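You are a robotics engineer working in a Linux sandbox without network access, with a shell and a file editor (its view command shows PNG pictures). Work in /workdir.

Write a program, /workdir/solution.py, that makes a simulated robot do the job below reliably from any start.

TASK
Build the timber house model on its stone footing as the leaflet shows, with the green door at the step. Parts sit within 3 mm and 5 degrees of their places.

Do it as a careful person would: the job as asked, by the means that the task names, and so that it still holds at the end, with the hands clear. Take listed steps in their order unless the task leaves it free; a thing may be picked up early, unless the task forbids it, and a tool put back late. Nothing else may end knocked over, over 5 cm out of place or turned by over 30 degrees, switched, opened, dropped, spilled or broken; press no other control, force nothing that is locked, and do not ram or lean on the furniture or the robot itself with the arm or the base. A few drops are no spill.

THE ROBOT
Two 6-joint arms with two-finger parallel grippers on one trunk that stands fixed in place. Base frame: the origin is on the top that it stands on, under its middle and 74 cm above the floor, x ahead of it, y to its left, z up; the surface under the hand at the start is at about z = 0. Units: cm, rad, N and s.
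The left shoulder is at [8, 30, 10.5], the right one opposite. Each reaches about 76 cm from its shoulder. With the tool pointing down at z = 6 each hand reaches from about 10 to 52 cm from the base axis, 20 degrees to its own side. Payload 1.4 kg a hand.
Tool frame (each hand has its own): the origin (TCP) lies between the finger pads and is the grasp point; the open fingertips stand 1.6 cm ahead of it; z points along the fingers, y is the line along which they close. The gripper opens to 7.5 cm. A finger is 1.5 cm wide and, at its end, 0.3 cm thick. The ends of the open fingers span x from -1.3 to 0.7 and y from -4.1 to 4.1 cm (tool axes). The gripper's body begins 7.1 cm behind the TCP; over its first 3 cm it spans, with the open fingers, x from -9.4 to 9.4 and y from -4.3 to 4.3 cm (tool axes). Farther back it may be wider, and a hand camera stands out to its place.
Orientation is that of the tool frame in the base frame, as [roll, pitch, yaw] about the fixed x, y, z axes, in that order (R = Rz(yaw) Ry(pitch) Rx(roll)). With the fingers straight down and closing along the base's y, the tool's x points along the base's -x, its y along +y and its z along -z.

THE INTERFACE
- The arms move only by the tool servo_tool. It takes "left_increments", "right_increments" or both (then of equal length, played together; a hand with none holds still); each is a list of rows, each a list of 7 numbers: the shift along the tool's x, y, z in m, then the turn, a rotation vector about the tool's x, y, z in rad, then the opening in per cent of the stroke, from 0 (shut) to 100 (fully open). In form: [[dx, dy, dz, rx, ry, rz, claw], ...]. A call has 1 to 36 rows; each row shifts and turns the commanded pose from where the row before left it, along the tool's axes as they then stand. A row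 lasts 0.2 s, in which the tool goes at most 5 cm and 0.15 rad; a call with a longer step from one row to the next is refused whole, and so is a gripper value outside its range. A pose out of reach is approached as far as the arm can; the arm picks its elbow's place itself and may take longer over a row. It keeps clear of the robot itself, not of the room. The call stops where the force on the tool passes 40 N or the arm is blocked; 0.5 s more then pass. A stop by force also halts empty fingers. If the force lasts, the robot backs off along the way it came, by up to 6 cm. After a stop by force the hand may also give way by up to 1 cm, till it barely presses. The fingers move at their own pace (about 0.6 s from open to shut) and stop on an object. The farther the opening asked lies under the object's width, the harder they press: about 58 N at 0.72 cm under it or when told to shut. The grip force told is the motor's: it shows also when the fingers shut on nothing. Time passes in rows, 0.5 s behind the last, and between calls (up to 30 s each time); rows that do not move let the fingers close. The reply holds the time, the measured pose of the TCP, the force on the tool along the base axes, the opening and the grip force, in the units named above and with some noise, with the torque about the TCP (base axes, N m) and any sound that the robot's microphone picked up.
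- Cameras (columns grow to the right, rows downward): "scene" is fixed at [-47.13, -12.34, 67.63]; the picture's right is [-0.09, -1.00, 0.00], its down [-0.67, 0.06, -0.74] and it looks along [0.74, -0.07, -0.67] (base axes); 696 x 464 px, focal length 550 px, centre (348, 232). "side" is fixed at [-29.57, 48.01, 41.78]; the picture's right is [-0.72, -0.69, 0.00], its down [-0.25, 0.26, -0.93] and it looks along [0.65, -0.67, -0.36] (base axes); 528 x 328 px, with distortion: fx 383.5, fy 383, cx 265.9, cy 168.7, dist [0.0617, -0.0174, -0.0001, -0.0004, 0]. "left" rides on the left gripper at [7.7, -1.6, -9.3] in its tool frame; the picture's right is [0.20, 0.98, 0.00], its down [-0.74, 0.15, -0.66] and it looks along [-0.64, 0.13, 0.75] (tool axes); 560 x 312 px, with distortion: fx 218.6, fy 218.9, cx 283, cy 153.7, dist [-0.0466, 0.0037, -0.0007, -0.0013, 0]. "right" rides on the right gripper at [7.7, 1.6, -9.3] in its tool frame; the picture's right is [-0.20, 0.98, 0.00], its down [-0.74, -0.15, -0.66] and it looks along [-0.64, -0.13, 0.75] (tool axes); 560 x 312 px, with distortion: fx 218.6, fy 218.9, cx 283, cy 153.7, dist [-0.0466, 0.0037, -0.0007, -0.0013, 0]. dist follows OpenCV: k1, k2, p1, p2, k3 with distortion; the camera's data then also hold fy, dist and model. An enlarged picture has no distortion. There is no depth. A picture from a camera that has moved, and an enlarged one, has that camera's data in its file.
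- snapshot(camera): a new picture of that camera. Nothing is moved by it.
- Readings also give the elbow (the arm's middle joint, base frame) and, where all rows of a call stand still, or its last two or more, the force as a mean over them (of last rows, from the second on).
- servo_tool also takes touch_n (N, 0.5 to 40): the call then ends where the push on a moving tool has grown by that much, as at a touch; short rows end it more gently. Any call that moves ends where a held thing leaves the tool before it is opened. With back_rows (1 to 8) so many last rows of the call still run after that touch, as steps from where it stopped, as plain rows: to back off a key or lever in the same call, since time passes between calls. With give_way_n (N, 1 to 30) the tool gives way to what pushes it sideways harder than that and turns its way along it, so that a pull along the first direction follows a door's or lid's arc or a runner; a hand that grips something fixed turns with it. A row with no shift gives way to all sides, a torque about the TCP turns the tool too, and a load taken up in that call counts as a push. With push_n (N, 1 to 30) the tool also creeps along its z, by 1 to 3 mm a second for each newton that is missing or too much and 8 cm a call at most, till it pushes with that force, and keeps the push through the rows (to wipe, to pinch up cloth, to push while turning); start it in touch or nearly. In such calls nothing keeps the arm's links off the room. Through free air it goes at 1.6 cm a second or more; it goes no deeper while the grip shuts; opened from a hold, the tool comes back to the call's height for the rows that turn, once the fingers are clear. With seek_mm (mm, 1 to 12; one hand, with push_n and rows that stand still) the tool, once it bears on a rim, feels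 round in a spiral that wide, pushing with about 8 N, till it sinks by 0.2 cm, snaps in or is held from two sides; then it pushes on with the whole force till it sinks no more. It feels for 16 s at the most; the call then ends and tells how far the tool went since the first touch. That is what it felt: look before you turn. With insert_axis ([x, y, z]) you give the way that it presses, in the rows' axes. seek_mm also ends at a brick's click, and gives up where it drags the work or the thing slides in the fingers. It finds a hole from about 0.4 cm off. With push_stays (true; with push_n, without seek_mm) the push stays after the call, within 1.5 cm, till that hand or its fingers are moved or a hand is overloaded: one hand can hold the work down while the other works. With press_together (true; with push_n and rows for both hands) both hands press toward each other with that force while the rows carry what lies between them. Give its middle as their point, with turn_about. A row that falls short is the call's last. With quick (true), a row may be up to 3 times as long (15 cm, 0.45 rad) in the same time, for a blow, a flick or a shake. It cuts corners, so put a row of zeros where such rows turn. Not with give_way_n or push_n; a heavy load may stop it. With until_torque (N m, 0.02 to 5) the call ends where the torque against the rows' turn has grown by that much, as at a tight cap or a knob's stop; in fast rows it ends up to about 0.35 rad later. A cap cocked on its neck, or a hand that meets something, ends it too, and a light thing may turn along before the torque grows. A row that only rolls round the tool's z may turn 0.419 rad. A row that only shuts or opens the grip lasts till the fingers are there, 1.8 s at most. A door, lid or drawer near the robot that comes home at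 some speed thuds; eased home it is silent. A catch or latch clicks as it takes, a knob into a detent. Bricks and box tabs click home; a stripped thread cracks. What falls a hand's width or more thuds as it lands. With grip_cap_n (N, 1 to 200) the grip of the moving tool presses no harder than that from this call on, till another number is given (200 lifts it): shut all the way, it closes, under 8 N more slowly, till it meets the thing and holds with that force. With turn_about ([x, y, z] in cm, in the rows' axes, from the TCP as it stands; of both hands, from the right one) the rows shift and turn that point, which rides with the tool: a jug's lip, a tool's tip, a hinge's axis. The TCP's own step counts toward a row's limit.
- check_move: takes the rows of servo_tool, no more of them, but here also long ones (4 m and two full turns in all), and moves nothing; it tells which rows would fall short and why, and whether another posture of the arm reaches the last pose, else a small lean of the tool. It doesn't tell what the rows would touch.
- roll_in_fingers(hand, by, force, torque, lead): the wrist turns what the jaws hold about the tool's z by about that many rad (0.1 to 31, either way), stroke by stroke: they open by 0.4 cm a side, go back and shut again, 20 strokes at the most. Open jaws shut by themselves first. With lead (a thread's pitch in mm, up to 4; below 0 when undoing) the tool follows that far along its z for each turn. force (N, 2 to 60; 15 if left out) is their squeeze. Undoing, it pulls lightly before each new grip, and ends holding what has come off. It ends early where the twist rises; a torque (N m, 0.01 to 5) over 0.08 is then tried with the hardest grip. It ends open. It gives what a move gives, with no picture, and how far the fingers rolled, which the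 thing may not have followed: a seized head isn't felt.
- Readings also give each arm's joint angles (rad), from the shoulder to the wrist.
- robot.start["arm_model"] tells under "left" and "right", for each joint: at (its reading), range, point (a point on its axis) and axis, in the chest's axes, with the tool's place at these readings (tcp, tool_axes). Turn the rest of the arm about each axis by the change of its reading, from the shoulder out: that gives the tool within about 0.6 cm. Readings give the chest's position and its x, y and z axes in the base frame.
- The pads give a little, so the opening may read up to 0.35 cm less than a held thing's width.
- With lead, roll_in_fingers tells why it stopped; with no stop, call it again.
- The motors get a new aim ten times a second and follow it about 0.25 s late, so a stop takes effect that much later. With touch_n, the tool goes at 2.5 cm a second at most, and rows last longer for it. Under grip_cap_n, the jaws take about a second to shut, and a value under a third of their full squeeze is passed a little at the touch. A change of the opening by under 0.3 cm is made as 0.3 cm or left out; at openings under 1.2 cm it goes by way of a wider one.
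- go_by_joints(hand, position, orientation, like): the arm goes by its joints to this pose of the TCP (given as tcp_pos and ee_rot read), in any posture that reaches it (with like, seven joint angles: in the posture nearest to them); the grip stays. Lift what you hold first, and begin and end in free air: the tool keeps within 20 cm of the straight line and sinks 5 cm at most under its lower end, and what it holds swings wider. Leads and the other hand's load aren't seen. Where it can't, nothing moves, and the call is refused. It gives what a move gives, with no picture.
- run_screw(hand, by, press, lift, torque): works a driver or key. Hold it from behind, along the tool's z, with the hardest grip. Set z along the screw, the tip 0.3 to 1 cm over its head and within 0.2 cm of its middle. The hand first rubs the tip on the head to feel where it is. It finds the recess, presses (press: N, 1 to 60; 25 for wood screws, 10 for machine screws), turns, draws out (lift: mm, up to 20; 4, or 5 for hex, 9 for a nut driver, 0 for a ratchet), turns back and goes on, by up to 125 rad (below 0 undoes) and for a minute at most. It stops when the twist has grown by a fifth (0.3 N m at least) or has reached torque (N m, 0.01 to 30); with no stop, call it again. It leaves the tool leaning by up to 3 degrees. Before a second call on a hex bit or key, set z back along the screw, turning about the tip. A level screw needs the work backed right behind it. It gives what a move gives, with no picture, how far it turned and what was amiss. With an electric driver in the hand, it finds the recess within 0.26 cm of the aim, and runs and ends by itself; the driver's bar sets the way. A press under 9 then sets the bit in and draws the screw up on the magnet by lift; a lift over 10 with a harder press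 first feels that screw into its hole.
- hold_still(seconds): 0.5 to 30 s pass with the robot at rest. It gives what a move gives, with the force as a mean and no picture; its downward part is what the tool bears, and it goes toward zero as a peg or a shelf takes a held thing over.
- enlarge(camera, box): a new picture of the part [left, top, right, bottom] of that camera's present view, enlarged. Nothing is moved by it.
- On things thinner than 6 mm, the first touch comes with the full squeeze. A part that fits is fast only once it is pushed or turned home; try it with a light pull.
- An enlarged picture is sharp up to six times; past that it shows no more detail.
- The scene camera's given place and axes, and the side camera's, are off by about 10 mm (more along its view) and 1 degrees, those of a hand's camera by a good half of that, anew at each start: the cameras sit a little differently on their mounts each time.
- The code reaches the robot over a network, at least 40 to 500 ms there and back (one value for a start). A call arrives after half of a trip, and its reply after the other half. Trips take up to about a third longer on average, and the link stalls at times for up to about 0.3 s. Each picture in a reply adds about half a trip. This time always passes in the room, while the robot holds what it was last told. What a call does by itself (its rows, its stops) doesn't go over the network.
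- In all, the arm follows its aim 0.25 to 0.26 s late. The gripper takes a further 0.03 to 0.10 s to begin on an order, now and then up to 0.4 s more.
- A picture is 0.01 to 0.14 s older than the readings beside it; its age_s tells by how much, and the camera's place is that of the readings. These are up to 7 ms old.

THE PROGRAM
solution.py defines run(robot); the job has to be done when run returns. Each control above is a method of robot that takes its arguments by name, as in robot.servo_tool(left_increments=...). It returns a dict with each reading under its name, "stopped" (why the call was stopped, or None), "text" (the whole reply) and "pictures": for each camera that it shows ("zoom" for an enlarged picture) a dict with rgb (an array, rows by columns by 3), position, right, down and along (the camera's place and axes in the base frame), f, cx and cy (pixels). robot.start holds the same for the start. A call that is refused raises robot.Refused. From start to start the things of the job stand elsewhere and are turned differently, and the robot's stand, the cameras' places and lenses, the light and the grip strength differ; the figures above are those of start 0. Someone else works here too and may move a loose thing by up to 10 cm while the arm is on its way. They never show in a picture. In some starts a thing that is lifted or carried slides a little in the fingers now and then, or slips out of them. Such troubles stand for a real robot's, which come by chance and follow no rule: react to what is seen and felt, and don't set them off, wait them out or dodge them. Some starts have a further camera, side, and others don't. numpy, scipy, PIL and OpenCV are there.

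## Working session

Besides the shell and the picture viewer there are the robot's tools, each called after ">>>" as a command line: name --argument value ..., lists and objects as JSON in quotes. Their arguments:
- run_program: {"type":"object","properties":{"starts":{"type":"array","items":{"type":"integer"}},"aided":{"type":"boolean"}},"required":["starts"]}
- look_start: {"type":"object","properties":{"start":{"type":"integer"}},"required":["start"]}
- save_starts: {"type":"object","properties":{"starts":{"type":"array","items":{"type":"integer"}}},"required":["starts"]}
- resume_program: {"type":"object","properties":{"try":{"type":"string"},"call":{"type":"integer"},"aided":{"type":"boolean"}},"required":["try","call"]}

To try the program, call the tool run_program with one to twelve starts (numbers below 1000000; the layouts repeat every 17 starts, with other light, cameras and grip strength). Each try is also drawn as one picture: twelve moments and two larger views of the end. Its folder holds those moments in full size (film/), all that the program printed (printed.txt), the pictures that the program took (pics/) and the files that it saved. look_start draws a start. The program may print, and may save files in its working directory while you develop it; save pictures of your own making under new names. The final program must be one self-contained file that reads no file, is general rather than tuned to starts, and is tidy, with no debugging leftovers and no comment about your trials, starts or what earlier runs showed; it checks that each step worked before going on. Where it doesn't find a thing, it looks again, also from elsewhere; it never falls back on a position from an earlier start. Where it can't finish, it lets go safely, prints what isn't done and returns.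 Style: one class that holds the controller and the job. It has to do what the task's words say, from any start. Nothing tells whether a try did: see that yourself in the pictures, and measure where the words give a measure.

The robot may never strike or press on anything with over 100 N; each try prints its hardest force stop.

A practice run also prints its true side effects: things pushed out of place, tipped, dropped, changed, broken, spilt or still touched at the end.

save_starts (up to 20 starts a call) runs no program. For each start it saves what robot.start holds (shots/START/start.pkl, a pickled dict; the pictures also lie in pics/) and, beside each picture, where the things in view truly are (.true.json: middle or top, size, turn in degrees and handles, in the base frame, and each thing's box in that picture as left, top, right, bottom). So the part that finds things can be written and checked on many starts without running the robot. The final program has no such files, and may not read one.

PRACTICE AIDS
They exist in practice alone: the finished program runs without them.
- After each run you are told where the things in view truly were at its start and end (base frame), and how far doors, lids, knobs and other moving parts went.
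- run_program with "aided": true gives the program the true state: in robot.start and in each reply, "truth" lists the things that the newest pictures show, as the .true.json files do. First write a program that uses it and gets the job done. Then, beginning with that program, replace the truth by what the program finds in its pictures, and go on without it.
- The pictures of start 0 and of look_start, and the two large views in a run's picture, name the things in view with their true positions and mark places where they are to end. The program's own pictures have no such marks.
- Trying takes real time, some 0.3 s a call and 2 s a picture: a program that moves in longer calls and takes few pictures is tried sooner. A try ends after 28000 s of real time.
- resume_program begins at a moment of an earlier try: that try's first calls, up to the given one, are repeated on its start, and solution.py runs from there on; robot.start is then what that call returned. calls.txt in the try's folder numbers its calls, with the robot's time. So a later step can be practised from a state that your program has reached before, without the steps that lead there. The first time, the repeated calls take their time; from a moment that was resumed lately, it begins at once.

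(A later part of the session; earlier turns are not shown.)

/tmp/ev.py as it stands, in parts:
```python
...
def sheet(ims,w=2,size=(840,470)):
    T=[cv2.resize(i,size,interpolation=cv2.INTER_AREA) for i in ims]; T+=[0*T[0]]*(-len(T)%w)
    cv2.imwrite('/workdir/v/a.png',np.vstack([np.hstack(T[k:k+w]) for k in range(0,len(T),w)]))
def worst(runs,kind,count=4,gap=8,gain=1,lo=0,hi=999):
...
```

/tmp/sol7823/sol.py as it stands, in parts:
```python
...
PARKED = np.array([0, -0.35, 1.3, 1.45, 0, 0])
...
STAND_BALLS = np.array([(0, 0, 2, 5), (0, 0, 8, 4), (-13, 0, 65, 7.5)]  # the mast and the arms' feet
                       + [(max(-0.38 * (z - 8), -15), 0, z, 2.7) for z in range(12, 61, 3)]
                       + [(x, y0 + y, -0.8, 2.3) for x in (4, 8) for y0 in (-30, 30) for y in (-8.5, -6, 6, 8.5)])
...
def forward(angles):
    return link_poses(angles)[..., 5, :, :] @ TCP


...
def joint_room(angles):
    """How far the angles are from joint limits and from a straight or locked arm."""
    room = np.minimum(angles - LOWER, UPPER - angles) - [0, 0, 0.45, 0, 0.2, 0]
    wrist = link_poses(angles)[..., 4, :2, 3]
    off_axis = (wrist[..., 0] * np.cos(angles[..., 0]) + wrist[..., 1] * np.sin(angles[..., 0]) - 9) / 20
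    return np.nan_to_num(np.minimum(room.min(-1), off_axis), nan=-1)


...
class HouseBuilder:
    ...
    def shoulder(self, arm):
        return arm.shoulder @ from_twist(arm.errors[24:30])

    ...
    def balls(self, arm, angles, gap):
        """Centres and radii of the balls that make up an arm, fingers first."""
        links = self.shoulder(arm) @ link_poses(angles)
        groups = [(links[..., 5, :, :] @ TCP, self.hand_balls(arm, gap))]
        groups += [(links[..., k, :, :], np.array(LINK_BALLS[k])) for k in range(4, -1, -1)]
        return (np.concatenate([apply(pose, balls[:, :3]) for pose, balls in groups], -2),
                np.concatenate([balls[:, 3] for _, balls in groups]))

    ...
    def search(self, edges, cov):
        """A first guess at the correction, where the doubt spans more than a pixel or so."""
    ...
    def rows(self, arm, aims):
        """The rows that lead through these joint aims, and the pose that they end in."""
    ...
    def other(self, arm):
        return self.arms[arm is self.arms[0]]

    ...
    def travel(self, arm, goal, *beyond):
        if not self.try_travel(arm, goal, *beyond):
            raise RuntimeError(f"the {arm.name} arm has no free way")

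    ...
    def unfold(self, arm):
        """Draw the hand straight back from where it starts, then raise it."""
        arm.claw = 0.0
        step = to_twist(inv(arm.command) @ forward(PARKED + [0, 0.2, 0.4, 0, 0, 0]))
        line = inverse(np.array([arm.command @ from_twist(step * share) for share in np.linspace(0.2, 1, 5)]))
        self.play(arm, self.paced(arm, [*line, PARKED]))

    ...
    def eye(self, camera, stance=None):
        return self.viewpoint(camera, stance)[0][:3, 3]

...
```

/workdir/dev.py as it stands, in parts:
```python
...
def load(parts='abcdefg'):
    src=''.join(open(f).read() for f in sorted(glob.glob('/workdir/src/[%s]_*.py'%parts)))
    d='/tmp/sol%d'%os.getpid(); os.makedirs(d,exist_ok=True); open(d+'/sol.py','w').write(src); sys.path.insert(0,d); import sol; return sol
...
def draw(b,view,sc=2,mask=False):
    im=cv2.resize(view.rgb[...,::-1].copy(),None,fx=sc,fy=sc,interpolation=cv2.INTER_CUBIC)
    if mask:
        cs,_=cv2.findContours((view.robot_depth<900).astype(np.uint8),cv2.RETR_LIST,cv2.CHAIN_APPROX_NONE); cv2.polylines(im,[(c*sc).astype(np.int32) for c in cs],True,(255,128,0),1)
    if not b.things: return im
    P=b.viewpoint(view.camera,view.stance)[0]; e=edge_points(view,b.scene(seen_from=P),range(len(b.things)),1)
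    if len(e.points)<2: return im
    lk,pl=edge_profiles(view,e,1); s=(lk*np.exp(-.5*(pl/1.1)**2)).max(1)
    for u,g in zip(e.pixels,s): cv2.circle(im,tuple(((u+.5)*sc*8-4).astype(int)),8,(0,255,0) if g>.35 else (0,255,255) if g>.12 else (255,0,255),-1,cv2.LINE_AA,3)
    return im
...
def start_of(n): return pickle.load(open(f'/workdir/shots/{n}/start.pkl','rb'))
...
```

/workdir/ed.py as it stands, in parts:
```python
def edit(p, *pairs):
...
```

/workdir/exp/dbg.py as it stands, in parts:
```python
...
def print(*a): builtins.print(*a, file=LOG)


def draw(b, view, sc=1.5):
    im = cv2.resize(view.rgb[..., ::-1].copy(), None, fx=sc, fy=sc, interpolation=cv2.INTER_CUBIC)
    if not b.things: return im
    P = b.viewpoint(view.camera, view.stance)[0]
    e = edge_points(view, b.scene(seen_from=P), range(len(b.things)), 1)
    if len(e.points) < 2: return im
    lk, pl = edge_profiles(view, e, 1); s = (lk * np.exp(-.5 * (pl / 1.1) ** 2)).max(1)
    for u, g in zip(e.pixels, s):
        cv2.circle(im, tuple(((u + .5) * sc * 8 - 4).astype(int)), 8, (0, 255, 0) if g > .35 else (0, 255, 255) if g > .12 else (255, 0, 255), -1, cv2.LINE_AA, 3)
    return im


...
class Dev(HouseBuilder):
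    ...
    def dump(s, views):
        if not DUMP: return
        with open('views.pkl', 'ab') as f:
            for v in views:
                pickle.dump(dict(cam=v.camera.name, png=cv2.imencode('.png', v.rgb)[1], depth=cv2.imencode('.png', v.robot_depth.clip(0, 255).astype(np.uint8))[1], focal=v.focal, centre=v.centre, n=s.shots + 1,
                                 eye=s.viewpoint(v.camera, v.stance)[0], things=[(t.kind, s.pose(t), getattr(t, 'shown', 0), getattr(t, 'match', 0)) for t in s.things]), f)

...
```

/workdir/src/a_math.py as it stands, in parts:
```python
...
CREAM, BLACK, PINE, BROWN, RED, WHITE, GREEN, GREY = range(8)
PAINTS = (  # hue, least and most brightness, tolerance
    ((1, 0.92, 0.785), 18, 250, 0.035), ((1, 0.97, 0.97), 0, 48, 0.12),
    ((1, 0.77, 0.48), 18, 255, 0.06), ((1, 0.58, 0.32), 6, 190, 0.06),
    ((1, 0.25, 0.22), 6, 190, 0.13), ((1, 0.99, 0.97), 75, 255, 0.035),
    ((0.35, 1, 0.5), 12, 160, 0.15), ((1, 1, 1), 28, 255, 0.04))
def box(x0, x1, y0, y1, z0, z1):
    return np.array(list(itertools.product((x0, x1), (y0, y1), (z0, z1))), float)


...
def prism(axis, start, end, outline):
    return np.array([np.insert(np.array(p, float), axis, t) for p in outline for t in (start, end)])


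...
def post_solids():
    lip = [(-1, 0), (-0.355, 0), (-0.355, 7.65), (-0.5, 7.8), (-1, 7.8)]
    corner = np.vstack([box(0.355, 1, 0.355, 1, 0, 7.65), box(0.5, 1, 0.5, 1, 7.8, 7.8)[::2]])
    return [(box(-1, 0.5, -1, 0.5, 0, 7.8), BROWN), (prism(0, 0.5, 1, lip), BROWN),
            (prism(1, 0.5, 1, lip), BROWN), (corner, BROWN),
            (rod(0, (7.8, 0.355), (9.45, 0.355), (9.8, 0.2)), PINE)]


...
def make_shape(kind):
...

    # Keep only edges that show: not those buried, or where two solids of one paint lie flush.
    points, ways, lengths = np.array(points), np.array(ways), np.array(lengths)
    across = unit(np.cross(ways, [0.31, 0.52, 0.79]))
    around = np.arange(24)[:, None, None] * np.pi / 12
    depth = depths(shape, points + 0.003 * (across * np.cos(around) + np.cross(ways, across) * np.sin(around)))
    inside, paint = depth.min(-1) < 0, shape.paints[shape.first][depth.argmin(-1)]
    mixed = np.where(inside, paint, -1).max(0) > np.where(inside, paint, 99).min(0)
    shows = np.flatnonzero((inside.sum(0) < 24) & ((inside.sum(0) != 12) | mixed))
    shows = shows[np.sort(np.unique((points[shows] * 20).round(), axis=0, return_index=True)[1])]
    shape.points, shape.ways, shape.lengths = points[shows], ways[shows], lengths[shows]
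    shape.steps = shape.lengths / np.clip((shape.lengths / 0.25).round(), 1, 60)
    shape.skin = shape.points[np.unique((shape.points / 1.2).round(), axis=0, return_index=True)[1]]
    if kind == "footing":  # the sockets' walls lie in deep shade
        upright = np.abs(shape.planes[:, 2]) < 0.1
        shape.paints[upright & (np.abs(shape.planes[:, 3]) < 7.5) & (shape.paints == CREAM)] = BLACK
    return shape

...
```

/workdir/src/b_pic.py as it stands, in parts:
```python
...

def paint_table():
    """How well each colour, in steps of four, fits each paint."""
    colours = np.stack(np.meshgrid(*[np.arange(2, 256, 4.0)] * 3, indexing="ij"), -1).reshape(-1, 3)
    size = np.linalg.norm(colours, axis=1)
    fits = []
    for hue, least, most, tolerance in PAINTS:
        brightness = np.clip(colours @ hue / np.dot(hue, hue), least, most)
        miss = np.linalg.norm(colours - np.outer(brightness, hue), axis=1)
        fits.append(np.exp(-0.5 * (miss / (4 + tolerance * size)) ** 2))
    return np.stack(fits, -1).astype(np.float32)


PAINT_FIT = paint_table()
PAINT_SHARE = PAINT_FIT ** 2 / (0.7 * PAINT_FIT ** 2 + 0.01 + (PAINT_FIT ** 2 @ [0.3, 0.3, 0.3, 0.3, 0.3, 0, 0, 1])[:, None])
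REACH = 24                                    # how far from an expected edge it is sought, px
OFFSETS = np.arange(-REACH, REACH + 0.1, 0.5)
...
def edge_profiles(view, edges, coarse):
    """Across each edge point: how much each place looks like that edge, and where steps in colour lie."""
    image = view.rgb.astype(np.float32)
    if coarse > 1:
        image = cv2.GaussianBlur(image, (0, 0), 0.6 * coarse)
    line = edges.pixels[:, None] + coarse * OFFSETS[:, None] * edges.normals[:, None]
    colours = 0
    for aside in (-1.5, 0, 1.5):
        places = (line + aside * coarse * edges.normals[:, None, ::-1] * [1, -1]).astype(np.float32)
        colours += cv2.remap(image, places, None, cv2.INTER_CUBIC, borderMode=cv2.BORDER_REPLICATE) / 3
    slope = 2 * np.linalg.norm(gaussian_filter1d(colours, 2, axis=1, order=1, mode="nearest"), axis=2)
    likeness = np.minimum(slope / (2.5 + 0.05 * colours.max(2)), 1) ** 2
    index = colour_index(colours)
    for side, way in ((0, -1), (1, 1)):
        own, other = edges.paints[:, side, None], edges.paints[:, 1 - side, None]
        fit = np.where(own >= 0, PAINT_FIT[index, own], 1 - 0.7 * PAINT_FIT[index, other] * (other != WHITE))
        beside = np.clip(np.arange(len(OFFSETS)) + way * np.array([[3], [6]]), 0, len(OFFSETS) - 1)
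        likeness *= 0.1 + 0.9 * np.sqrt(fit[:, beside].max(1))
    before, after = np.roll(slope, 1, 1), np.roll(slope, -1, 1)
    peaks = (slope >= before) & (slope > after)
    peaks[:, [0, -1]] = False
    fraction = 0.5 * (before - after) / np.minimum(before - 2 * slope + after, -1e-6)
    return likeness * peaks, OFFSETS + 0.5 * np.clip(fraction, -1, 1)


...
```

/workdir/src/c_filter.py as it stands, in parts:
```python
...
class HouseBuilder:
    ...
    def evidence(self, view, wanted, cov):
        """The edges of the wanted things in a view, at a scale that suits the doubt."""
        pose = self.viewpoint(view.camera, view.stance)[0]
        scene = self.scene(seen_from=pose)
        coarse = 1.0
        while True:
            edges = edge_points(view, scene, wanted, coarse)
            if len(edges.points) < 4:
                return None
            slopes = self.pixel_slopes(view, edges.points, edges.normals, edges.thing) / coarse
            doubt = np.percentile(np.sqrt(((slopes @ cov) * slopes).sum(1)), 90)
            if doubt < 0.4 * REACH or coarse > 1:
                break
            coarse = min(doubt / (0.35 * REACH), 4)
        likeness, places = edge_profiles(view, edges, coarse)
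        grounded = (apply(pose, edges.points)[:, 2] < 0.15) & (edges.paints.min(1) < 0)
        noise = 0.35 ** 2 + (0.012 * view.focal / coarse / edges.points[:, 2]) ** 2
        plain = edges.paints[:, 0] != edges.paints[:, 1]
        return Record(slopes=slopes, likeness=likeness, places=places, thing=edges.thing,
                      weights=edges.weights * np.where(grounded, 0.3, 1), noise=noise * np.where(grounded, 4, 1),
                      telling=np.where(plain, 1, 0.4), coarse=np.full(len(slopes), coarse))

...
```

View /workdir/v/a.png

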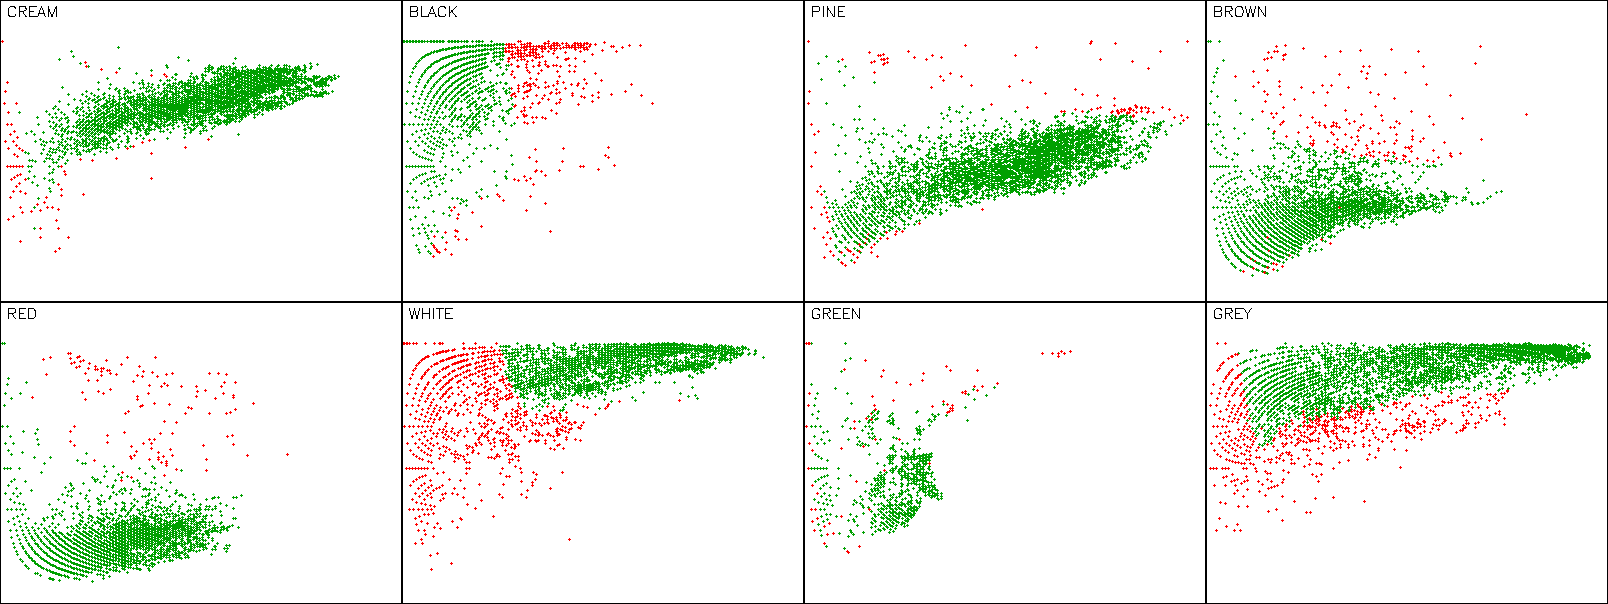

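```bash
cd /workdir && cp -r src /tmp/src_v4 && cat > /tmp/ed1.py <<'E'
from ed import edit
edit('src/a_math.py',
 ("((1, 0.99, 0.97), 75, 255, 0.035)", "((1, 0.93, 0.86), 12, 255, 0.1)"),
 ("""    return [(box(-1, 0.5, -1, 0.5, 0, 7.8), BROWN), (prism(0, 0.5, 1, lip), BROWN),""",
  """    return [(box(-1, 0.5, -1, 0.5, 0, 7.8), BROWN), (prism(0, 0.5, 1, lip), BROWN),"""),
 ("""    shows = np.flatnonzero((inside.sum(0) < 24) & ((inside.sum(0) != 12) | mixed))
""","""    shows = np.flatnonzero((inside.sum(0) < 24) & ((inside.sum(0) != 12) | mixed))
"""))
edit('src/b_pic.py',
 (('def paint_table','PAINT_SHARE'), '''def paint_table(sheen=0):
    """How well each colour, in steps of four, fits each paint under so much white sheen."""
    colours = np.stack(np.meshgrid(*[np.arange(2, 256, 4.0) - sheen] * 3, indexing="ij"), -1).reshape(-1, 3)
    size = np.linalg.norm(colours, axis=1)
    fits = []
    for hue, least, most, tolerance in PAINTS:
        brightness = np.clip(colours @ hue / np.dot(hue, hue), least, most)
        miss = np.linalg.norm(colours - np.outer(brightness, hue), axis=1)
        fits.append(np.exp(-0.5 * (miss / (4 + tolerance * size)) ** 2))
    return np.stack(fits, -1).astype(np.float32)


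PAINT_FIT = paint_table()
GLOSSY_FIT = np.max([PAINT_FIT] + [0.3 * paint_table(sheen) for sheen in (25, 50, 80)], axis=0)
'''),
 ("np.where(own >= 0, PAINT_FIT[index, own],","np.where(own >= 0, GLOSSY_FIT[index, own],"),
 ("""    return likeness * peaks, OFFSETS + 0.5 * np.clip(fraction, -1, 1)""",
  """    lit = np.clip((colours[:, np.abs(OFFSETS) < 4].max((1, 2)) - 20) / 20, 0, 1)
    return likeness * peaks, OFFSETS + 0.5 * np.clip(fraction, -1, 1), lit"""),
 ('''"""Across each edge point: how much each place looks like that edge, and where steps in colour lie."""''',
  '''"""Across each edge point: how like that edge each place looks, where colours step, and if there is light."""'''))
edit('src/c_filter.py',("likeness, places = edge_profiles","likeness, places, lit = edge_profiles"),
 ("telling=np.where(plain, 1, 0.4)","telling=lit * np.where(plain, 1, 0.4)"))
edit('exp/dbg.py',("lk, pl = edge_profiles(view, e, 1)","lk, pl, _ = edge_profiles(view, e, 1)"))
edit('dev.py',("lk,pl=edge_profiles","lk,pl,_=edge_profiles"))
E
./py /tmp/ed1.py; cat > /tmp/e2.py <<'E'
from ev import *
sheet(worst(['022_start14','022_start17'],'chimney',2,gain=1.3,gap=3)+worst(['022_start14','022_start17'],'post',4,gain=1.4))
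E
./py /tmp/e2.py
```

```text
[('022_start14', 166, 'right', 10, 0.65), ('022_start17', 251, 'side', 3, 0.87)]
[('022_start17', 62, 'scene', 20, 0.29), ('022_start17', 36, 'right', 15, 0.33), ('022_start17', 48, 'left', 18, 0.38), ('022_start14', 52, 'right', 14, 0.42)]
```

View /workdir/v/a.png

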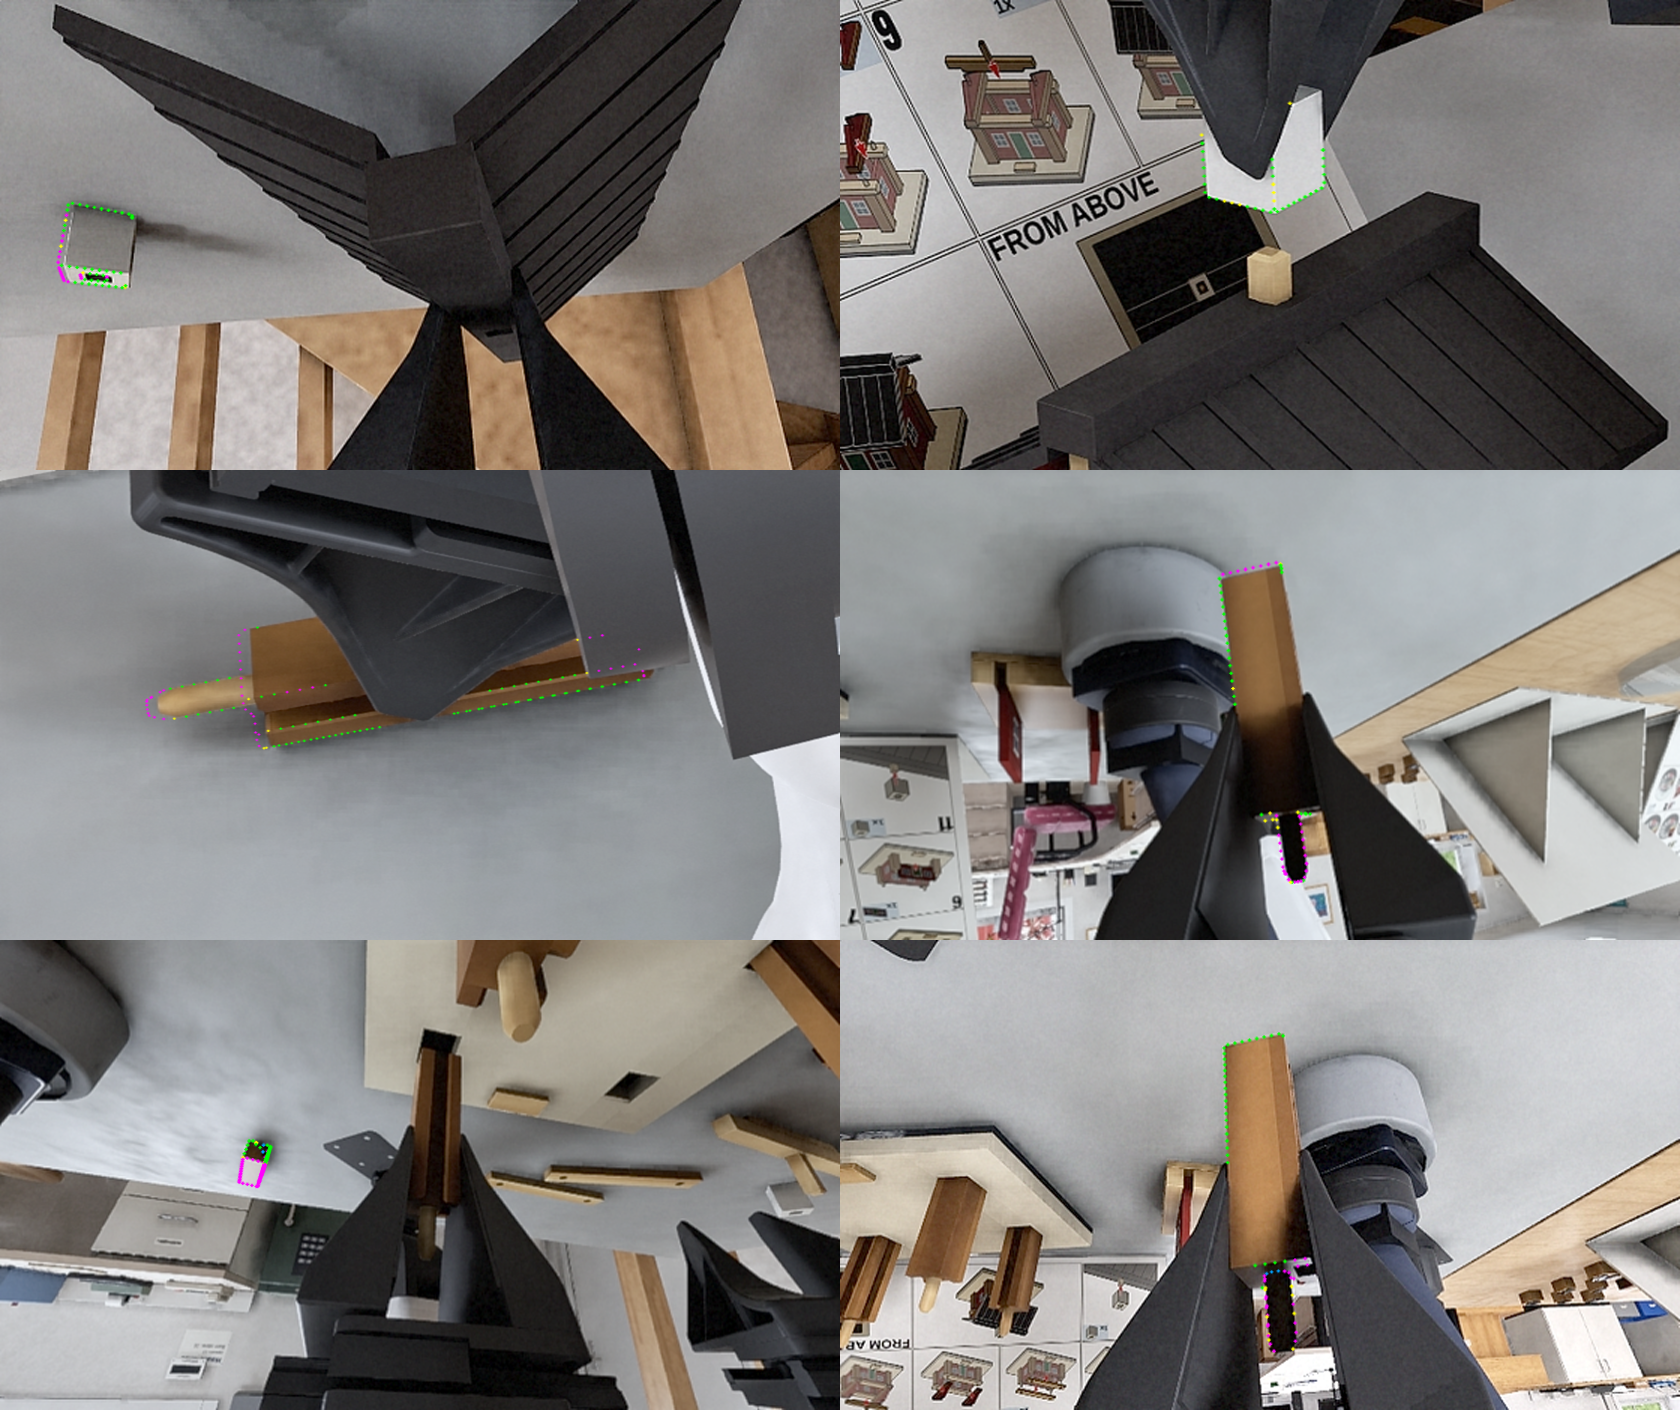

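```bash
cd /workdir && grep -h -A2 "CHECK" runs/02[3-5]*/log.txt | cut -c1-330 | head -40; grep -c CHECK runs/025*/log.txt; cat > /tmp/e5.py <<'E'
from dev import *
b=HouseBuilder(Record(start=start_of(0))); arm=b.arms[0]
for q in ([-1.74,0.71,0.92,1.17,0.43,0.78],[-1.74,0.85,0.46,1.48,0.43,0.77],[-1.74,0.7,1.0,1.1,0.43,0.78]):
    c,r=b.balls(arm,np.array(q),3.8); d=cdist(c,STAND_BALLS[:,:3])-r[:,None]-STAND_BALLS[:,3]; i,j=np.unravel_index(d.argmin(),d.shape); print(d.min(),i-len(c),c[i],STAND_BALLS[j])
E
./py /tmp/e5.py
```

```text
   CHECK 7 left hand would fall short: row 3 (row 3: the arm would meet the robot's body; short by 1.4 cm and 0.087 rad; no clear posture reaches the last pose from here; it does with the tool turned by [0.0, 0.506, -0.14] rad about the base
TROUBLE the left arm has no free way
=== call 133 clock 266 cpu 131
--
   CHECK 7 left hand would fall short: row 3 (row 3: the arm would meet the robot's body; short by 1.4 cm and 0.087 rad; no clear posture reaches the last pose from here; it does with the tool turned by [0.0, 0.506, -0.14] rad about the base
TROUBLE the left arm has no free way
=== call 136 clock 273 cpu 136
--
   CHECK 18 left hand would fall short: row 16 (row 16: joint 4 at its end (1 is at the shoulder); short by 1.9 cm and 0.07 rad; no clear posture reaches the last pose from here; it does with the tool turned by [-0.209, 0.105, 0.105] rad abou
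chimney [(0.41, [-35.9, 28.2]), (0.39, [-31.9, 28.2]), (0.36, [-35.8, -52.7]), (0.36, [-4.4, -36.1]), (0.36, [-26.4, -48.7]), (0.34, [-29.6, -49.7]), (0.33, [-25.5, 28.6]), (0.33, [-11.6, -40.7])]
       [-35.9  28.2] (0.2, [(3.6, 0.51)])
runs/025_start51/log.txt:0
runs/025_start52/log.txt:0
runs/025_start55/log.txt:1
runs/025_start56/log.txt:0
runs/025_start57/log.txt:0
runs/025_start58/log.txt:0
runs/025_start60/log.txt:0
runs/025_start61/log.txt:0
runs/025_start62/log.txt:0
runs/025_start63/log.txt:0
runs/025_start64/log.txt:0
runs/025_start67/log.txt:0
2.034790221662747 -2 [ 6.07 30.    4.5 ] [ 8.  24.  -0.8  2.3]
2.034790221662747 -2 [ 6.07 30.    4.5 ] [ 8.  24.  -0.8  2.3]
2.034790221662747 -2 [ 6.07 30.    4.5 ] [ 8.  24.  -0.8  2.3]
```

```bash
cd /workdir && cat > /tmp/e5.py <<'E'
from dev import *
b=HouseBuilder(Record(start=start_of(0))); arm=b.arms[0]
for q in ([-1.74,0.71,0.92,1.17,0.43,0.78],[-1.74,0.85,0.46,1.48,0.43,0.77],[-1.74,0.7,1.0,1.1,0.43,0.78]):
    c,r=b.balls(arm,np.array(q),3.8); c=c[:-2]; r=r[:-2]; d=cdist(c,STAND_BALLS[:,:3])-r[:,None]-STAND_BALLS[:,3]; i,j=np.unravel_index(d.argmin(),d.shape); print(d.min(),i-len(c),c[i],STAND_BALLS[j], joint_room(np.array(q)), (arm.shoulder@forward(np.array(q)))[:3,3])
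E
./py /tmp/e5.py; tail -30 runs/025_start51/calls.txt | cut -c1-260 | head -14; sed -n 355,363p runs/025_start51/calls.txt | cut -c1-400
```

```text
4.034617932667116 -9 [ 0.55 -0.11 35.8 ] [-9.5  0.  33.   2.7] 0.3660000000000001 [ -6.32 -17.65  11.59]
4.185732932955197 -9 [ 0.48 -0.47 36.49] [-9.5  0.  33.   2.7] -0.024999999999999967 [ -6.37 -17.78  16.62]
3.8688091013339054 -9 [ 0.54 -0.25 35.16] [-9.5  0.  33.   2.7] 0.43599999999999994 [ -6.33 -17.71  10.02]
353 697.1 s enlarge
354 697.2 s enlarge
355 697.3 s enlarge
356 697.8 s enlarge
357 701.3 s servo_tool
358 704.0 s servo_tool
359 704.1 s enlarge
360 705.8 s hold_still
361 707.5 s servo_tool
362 709.9 s servo_tool
363 711.5 s hold_still
364 712.5 s servo_tool
365 714.1 s hold_still
366 715.1 s servo_tool
355 697.3 s enlarge
356 697.8 s enlarge
357 701.3 s servo_tool
358 704.0 s servo_tool
359 704.1 s enlarge
360 705.8 s hold_still
361 707.5 s servo_tool
362 709.9 s servo_tool
363 711.5 s hold_still
```

```bash
cd /workdir && ls exp; cat > exp/mast.py <<'E'


class Scenario(Dev):
    def work(s):
        import re
        for arm in s.arms: s.unfold(arm)
        s.headroom = -np.inf; s.bounds = s.bounds - [0, 0, 100]
        out = []
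        for arm in s.arms:
            o = s.other(arm)
            s.travel(arm, PARKED); s.travel(o, PARKED + [0.9 * o.side, 0, 0, 0, 0, 0])
            for k in range(130):
                while True:
                    q = s.random.uniform([0, -0.5, 0.6, 0, -1.1, -1.9], [0, 1.1, 2.2, 1.5, 1.1, 1.9])
                    if joint_room(q) > 0.05 and abs(q[1:4].sum() - 2.8) < 0.7 and (arm.shoulder @ forward(q))[2, 3] > 3: break
                q[0] = -0.6 * arm.side
                aims = np.vstack([np.linspace(arm.aim, q, 8)[1:], q + np.outer(np.linspace(0, -1.4 * arm.side, 29)[1:], np.eye(6)[0])])
                t = s.robot._r.check_move(**s.rows(arm, aims)[0])['text']
                out.append((arm.name, aims, t))
        pickle.dump(out, open('mast.pkl', 'wb')); print('done')
E
./mk mast
```

```text
body.py
cad0.py
cal0.py
cal1.py
cal2.py
cal3.pkl
cal3.py
cal4.py
cal5.py
col.py
dbg.py
drv.py
e1.py
e10.py
e11.py
e2.py
e3.py
e4.py
e5.py
e6.py
e7.py
e8.py
e9.py
fin.py
fitcad.py
fitcad2.py
freecam.py
grip.py
kin.py
leaf.py
par.json
refit.py
regress.py
scn.py
t.py
v1.py
vis0.py
```

>>> run_program --starts '[2]'

```text
start 2: the program ran to its end; ended at 47 s after 268 calls; force stops 0; side effects: none; picture: runs/026_start2/film.png
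truly, at the start (base frame, cm): stone footing middle [33.0, 16.0, 1.3], turned -82.0 degrees; corner post middle [22.2, 29.7, 4.9], turned -108.0 degrees; corner post middle [16.7, 28.9, 4.9], turned 38.0 degrees; corner post middle [17.4, 39.3, 4.9], turned -73.0 degrees; corner post middle [20.2, 48.8, 4.9], turned -23.0 degrees; window wall middle [39.9, 42.8, 3.9], turned 6.0 degrees; end wall middle [40.6, 37.3, 3.9], turned 6.0 degrees; end wall middle [39.3, 48.3, 3.9], turned 6.0 degrees; door wall middle [38.7, 53.7, 3.9], turned 6.0 degrees; wall plate middle [12.5, 5.4, 0.5], turned -95.0 degrees; wall plate middle [19.2, -2.4, 0.5], turned -88.0 degrees; gable middle [40.8, -0.4, 2.3], turned -87.0 degrees; gable middle [41.4, -6.6, 2.3], turned -89.0 degrees; ridge beam middle [31.5, -12.8, 2.6], turned -77.0 degrees; roof middle [49.6, -20.4, 3.2], turned -123.0 degrees; chimney middle [35.1, -26.0, 1.5], turned -111.0 degrees
truly, at the end (base frame, cm): stone footing middle [33.0, 16.0, 1.3], turned -82.0 degrees; corner post middle [22.2, 29.7, 4.9], turned -108.0 degrees; corner post middle [16.7, 28.9, 4.9], turned 38.0 degrees; corner post middle [17.4, 39.3, 4.9], turned -73.0 degrees; corner post middle [20.2, 48.8, 4.9], turned -23.0 degrees; window wall middle [39.9, 42.8, 3.9], turned 6.0 degrees; end wall middle [40.6, 37.3, 3.9], turned 6.0 degrees; end wall middle [39.3, 48.3, 3.9], turned 6.0 degrees; door wall middle [38.7, 53.7, 3.9], turned 6.0 degrees; wall plate middle [12.5, 5.4, 0.5], turned -95.0 degrees; wall plate middle [19.2, -2.4, 0.5], turned -88.0 degrees; gable middle [40.8, -0.4, 2.3], turned -87.0 degrees; gable middle [41.4, -6.6, 2.3], turned -89.0 degrees; ridge beam middle [31.5, -12.8, 2.6], turned -77.0 degrees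; roof middle [49.6, -20.4, 3.2], turned -123.0 degrees; chimney middle [35.1, -26.0, 1.5], turned -111.0 degrees
done END troubles 0 call 8 clock 31 cpu 5
```

```bash
cd /workdir && cat > /tmp/e6.py <<'E'
from dev import *
import re,collections
b=HouseBuilder(Record(start=start_of(0))); out=pickle.load(open('runs/026_start2/mast.pkl','rb'))
why=collections.Counter(); R=[]
for name,aims,t in out:
    arm=b.cameras[name]; m=re.search(r'\(row (\d+): ([^;]*)',t)
    why[m and m[2]]+=1
    def cl(q):
        c,r=b.balls(arm,q,0); c=c[:-2]; r=r[:-2]; d=cdist(c,STAND_BALLS[:,:3])-r[:,None]-STAND_BALLS[:,3]; i,j=np.unravel_index(d.argmin(),d.shape); return round(d.min(),1),int(i-len(c)),c[i].round(0),STAND_BALLS[j,:3]
    if m and 'joint' not in m[2]:
        k=int(m[1])-1; R.append((cl(aims[k]),m[2][:40],k,aims[k]))
print(why)
R.sort(key=lambda r:-r[0][0])
for r in R[:22]+R[22::12]: print(r)
E
./py /tmp/e6.py | sed 's/np.float64//;s/array//g'
```

```text
Counter({"the arm would meet the robot's body": 163, 'the arm would meet the other arm': 72, None: 25})
(((10.2), -6, ([ 6., 26., 15.]), ([ 8. , 24. , -0.8])), 'the arm would meet the other arm', 25, ([-1.55,  0.35,  1.27,  0.53, -1.01,  1.84]))
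(((10.2), -6, ([  7., -26.,  15.]), ([  8. , -24. ,  -0.8])), 'the arm would meet the other arm', 21, ([ 1.35,  0.33,  0.95,  0.98, -0.43,  1.89]))
(((10.1), -6, ([ 6., 26., 15.]), ([ 4. , 24. , -0.8])), 'the arm would meet the other arm', 26, ([-1.6 ,  0.38,  1.07,  0.68, -1.  ,  1.18]))
(((10.1), -14, ([ 6., -2., 56.]), ([-13.,   0.,  65.])), 'the arm would meet the other arm', 25, ([-1.55,  0.36,  0.62,  1.18, -0.26, -1.49]))
(((10.1), -6, ([ 6., 26., 15.]), ([ 4. , 24. , -0.8])), 'the arm would meet the other arm', 26, ([-1.6 ,  0.38,  0.76,  1.28, -0.15,  0.51]))
(((10.0), -6, ([ 6., 26., 15.]), ([ 8. , 24. , -0.8])), 'the arm would meet the other arm', 25, ([-1.55,  0.43,  0.92,  1.21, -0.02,  1.86]))
(((9.9), -6, ([ 6., 26., 15.]), ([ 8. , 24. , -0.8])), 'the arm would meet the other arm', 23, ([-1.45,  0.43,  0.66,  1.07,  0.15,  1.24]))
(((9.9), -6, ([ 6., 26., 15.]), ([ 8. , 24. , -0.8])), 'the arm would meet the other arm', 24, ([-1.5 ,  0.44,  1.36,  0.38, -0.94, -1.83]))
(((9.8), -39, ([ -2., -12.,  37.]), ([-9.5,  0. , 33. ])), 'the arm would meet the other arm', 25, ([-1.55,  0.44,  0.61,  1.1 , -0.29, -0.9 ]))
(((9.7), -11, ([ 3., -5., 46.]), ([-11.78,   0.  ,  39.  ])), 'the arm would meet the other arm', 27, ([-1.65,  0.39,  0.96,  0.84, -1.07,  0.81]))
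(((9.6), -6, ([ 7., 25., 15.]), ([ 8. , 24. , -0.8])), 'the arm would meet the other arm', 23, ([-1.45,  0.56,  0.77,  0.94,  0.16, -0.55]))
(((9.6), -6, ([  7., -25.,  15.]), ([  8. , -24. ,  -0.8])), 'the arm would meet the other arm', 23, ([ 1.45,  0.56,  1.16,  0.81, -0.45, -0.82]))
(((9.5), -6, ([  7., -25.,  15.]), ([  8. , -24. ,  -0.8])), 'the arm would meet the other arm', 23, ([ 1.45,  0.59,  1.16,  0.38, -0.15, -1.17]))
(((9.4), -6, ([ 6., 25., 15.]), ([ 8. , 24. , -0.8])), 'the arm would meet the other arm', 25, ([-1.55,  0.62,  0.93,  1.45, -0.35,  1.23]))
(((9.3), -7, ([ 6., -3., 35.]), ([-8.36,  0.  , 30.  ])), 'the arm would meet the other arm', 25, ([-1.55,  0.42,  1.44,  0.53,  0.3 ,  0.67]))
(((9.3), -6, ([ 6., 25., 14.]), ([ 8. , 24. , -0.8])), 'the arm would meet the other arm', 24, ([-1.5 ,  0.65,  0.72,  1.41, -0.24,  0.49]))
(((9.3), -6, ([  7., -25.,  15.]), ([  8. , -24. ,  -0.8])), 'the arm would meet the other arm', 22, ([ 1.4 ,  0.63,  1.02,  0.79, -1.07,  1.31]))
(((9.3), -6, ([  7., -25.,  15.]), ([  8. , -24. ,  -0.8])), 'the arm would meet the other arm', 20, ([ 1.3 ,  0.64,  1.43,  0.25, -0.92, -1.77]))
(((9.1), -6, ([ 6., 25., 14.]), ([ 8. , 24. , -0.8])), 'the arm would meet the other arm', 24, ([-1.5 ,  0.72,  0.78,  0.94, -0.19,  0.43]))
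(((9.0), -6, ([ 6., 25., 14.]), ([ 8. , 24. , -0.8])), 'the arm would meet the other arm', 24, ([-1.5 ,  0.74,  0.62,  0.85, -0.68,  1.01]))
(((9.0), -9, ([ 6., -1., 35.]), ([-8.36,  0.  , 30.  ])), 'the arm would meet the other arm', 25, ([-1.55,  0.7 ,  1.05,  1.02, -0.49,  1.3 ]))
(((9.0), -39, ([10.,  3., 21.]), ([-2.66,  0.  , 15.  ])), 'the arm would meet the other arm', 25, ([1.55, 0.58, 1.04, 1.26, 0.89, 0.1 ]))
(((8.9), -6, ([  8., -25.,  14.]), ([  8. , -24. ,  -0.8])), 'the arm would meet the other arm', 19, ([ 1.25,  0.75,  1.07,  0.63, -0.71,  1.45]))
(((8.3), -6, ([  7., -24.,  14.]), ([  8. , -24. ,  -0.8])), 'the arm would meet the other arm', 22, ([ 1.4 ,  0.91,  0.85,  0.56, -0.2 , -1.68]))
(((6.9), -39, ([13., 18.,  9.]), ([ 8. , 21.5, -0.8])), 'the arm would meet the other arm', 23, ([ 1.45,  0.67,  1.31,  0.12, -0.03, -0.21]))
(((4.9), -77, ([ 9., 28.,  5.]), ([ 8. , 24. , -0.8])), 'the arm would meet the other arm', 23, ([ 1.45,  0.61,  1.56,  0.02, -0.17,  0.2 ]))
(((2.8), -39, ([-5.,  7., 26.]), ([-6.08,  0.  , 24.  ])), 'the arm would meet the other arm', 25, ([ 1.55,  0.3 ,  1.34,  0.66, -0.29,  0.71]))
(((-0.1), -15, ([-6.,  5., 36.]), ([-9.5,  0. , 33. ])), "the arm would meet the robot's body", 32, ([ 1.9 ,  0.24,  1.35,  0.93,  0.38, -0.41]))
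(((-0.5), -49, ([-4., -3., 24.]), ([-6.08,  0.  , 24.  ])), "the arm would meet the robot's body", 26, ([-1.6 ,  0.15,  1.54,  1.04,  0.89,  0.35]))
(((-0.8), -13, ([-8.,  0., 46.]), ([-14.06,   0.  ,  45.  ])), "the arm would meet the robot's body", 34, ([-2.  ,  0.04,  1.23,  1.34, -0.6 ,  0.47]))
(((-0.8), -8, ([-4.,  3., 30.]), ([-8.36,  0.  , 30.  ])), "the arm would meet the robot's body", 31, ([1.85, 0.67, 1.33, 0.93, 0.8 , 0.79]))
(((-1.1), -15, ([-2., -4., 23.]), ([-4.94,  0.  , 21.  ])), "the arm would meet the robot's body", 30, ([-1.8 ,  0.24,  1.81,  0.75,  0.06,  1.09]))
(((-1.2), -40, ([-8.,  1., 37.]), ([-10.64,   0.  ,  36.  ])), "the arm would meet the robot's body", 29, ([-1.75, -0.08,  1.39,  1.17,  0.44,  1.24]))
(((-1.3), -78, ([-7., -2., 34.]), ([-9.5,  0. , 33. ])), "the arm would meet the robot's body", 30, ([ 1.8 , -0.23,  1.63,  1.21, -0.46, -0.05]))
(((-1.4), -23, ([-1., -2., 16.]), ([-2.66,  0.  , 15.  ])), "the arm would meet the robot's body", 25, ([-1.55,  0.01,  2.16,  0.09,  0.92, -0.84]))
(((-1.6), -39, ([-5., -3., 23.]), ([-6.08,  0.  , 24.  ])), "the arm would meet the robot's body", 26, ([-1.6 ,  0.72,  1.12,  1.4 ,  0.79, -0.43]))
(((-1.8), -19, ([-8., -2., 28.]), ([-7.22,  0.  , 27.  ])), "the arm would meet the robot's body", 31, ([-1.85, -0.11,  1.98,  0.27, -0.04, -1.4 ]))
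(((-2.0), -39, ([-10.,   1.,  41.]), ([-11.78,   0.  ,  39.  ])), "the arm would meet the robot's body", 26, ([-1.6 ,  0.01,  1.41,  0.89,  0.49, -1.34]))
(((-2.1), -35, ([-7., -0., 32.]), ([-8.36,  0.  , 30.  ])), "the arm would meet the robot's body", 27, ([ 1.65, -0.09,  1.86,  0.58, -0.95, -0.83]))
(((-2.3), -15, ([ 0.,  0., 19.]), ([-3.8,  0. , 18. ])), "the arm would meet the robot's body", 29, ([ 1.75,  0.08,  2.2 ,  0.28,  0.56, -0.41]))
```

```bash
cd /workdir && cat > /tmp/e6.py <<'E'
from dev import *
import re,collections
b=HouseBuilder(Record(start=start_of(0))); out=pickle.load(open('runs/026_start2/mast.pkl','rb'))
R=[]
def cl(arm,q,oq):
    c,r=b.balls(arm,q,0); c2,r2=b.balls(b.other(arm),oq,0); d=cdist(c,c2)-r[:,None]-r2; i,j=np.unravel_index(d.argmin(),d.shape); return round(float(d.min()),1),int(i-len(c)),int(j-len(c))
for name,aims,t in out:
    arm=b.cameras[name]; m=re.search(r'\(row (\d+): ([^;]*)',t)
    if m and 'other' in m[2]:
        k=int(m[1])-1; oq=PARKED+[-0.9*arm.side,0,0,0,0,0]; R.append((cl(arm,aims[k],oq),cl(arm,aims[k-1],oq)[0]))
R.sort(key=lambda r:-r[0][0]); print(R[:40])
for p in (0,-.35,-.7):
  print([cl(b.arms[0],np.array(q),PARKED+[p,0,0,0,0,0]) for q in ([-1.74,0.71,0.92,1.17,0.43,0.78],[-1.74,0.85,0.46,1.48,0.43,0.77])])
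E
./py /tmp/e6.py; python3 - <<'E'
import re
E
grep -o "right_joint angles[^;]*" /workdir/runs/025_start51/log.txt | tail -2
```

```text
[((2.9, -37, -14), 4.3), ((2.8, -80, -14), 3.6), ((2.6, -80, -14), 4.1), ((2.5, -15, -14), 3.2), ((2.5, -37, -14), 3.7), ((2.4, -15, -3), 2.1), ((2.1, -40, -14), 3.2), ((2.1, -15, -14), 3.4), ((2.1, -79, -3), 3.5), ((2.0, -40, -3), 3.8), ((2.0, -57, -3), 3.0), ((1.9, -79, -14), 4.0), ((1.8, -28, -7), 3.2), ((1.6, -37, -3), 2.0), ((1.2, -15, -8), 2.7), ((1.2, -15, -3), 3.2), ((1.0, -117, -2), 2.6), ((0.5, -15, -7), 1.6), ((0.5, -16, -4), 1.0), ((0.4, -41, -8), 0.5), ((0.4, -40, -8), 2.4), ((0.3, -71, -1), 3.3), ((0.2, -117, -2), 2.2), ((0.1, -37, -6), 2.4), ((0.1, -15, -3), 1.7), ((0.1, -15, -3), 1.7), ((-0.1, -15, -4), 1.4), ((-0.2, -32, -3), 1.7), ((-0.2, -117, -3), 2.0), ((-0.3, -76, -1), 2.4), ((-0.4, -15, -14), 2.1), ((-0.4, -117, -8), 2.3), ((-0.4, -42, -6), 1.2), ((-0.5, -15, -7), 1.5), ((-0.5, -117, -7), 2.2), ((-0.7, -76, -1), 2.3), ((-0.8, -42, -8), 1.4), ((-0.9, -37, -5), 0.2), ((-0.9, -15, -3), 1.8), ((-0.9, -25, -5), 1.9)]
[(1.9, -15, -3), (0.5, -15, -3)]
[(0.0, -15, -3), (-1.8, -15, -3)]
[(-1.1, -15, -3), (-3.2, -15, -3)]
right_joint angles: [1.487, -0.253, 0.0, 2.028, 1.292, 1.307, -1.237] 
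right_joint angles: [1.225, -0.351, 0.0, 2.093, 1.368, 1.468, -0.843] 
```

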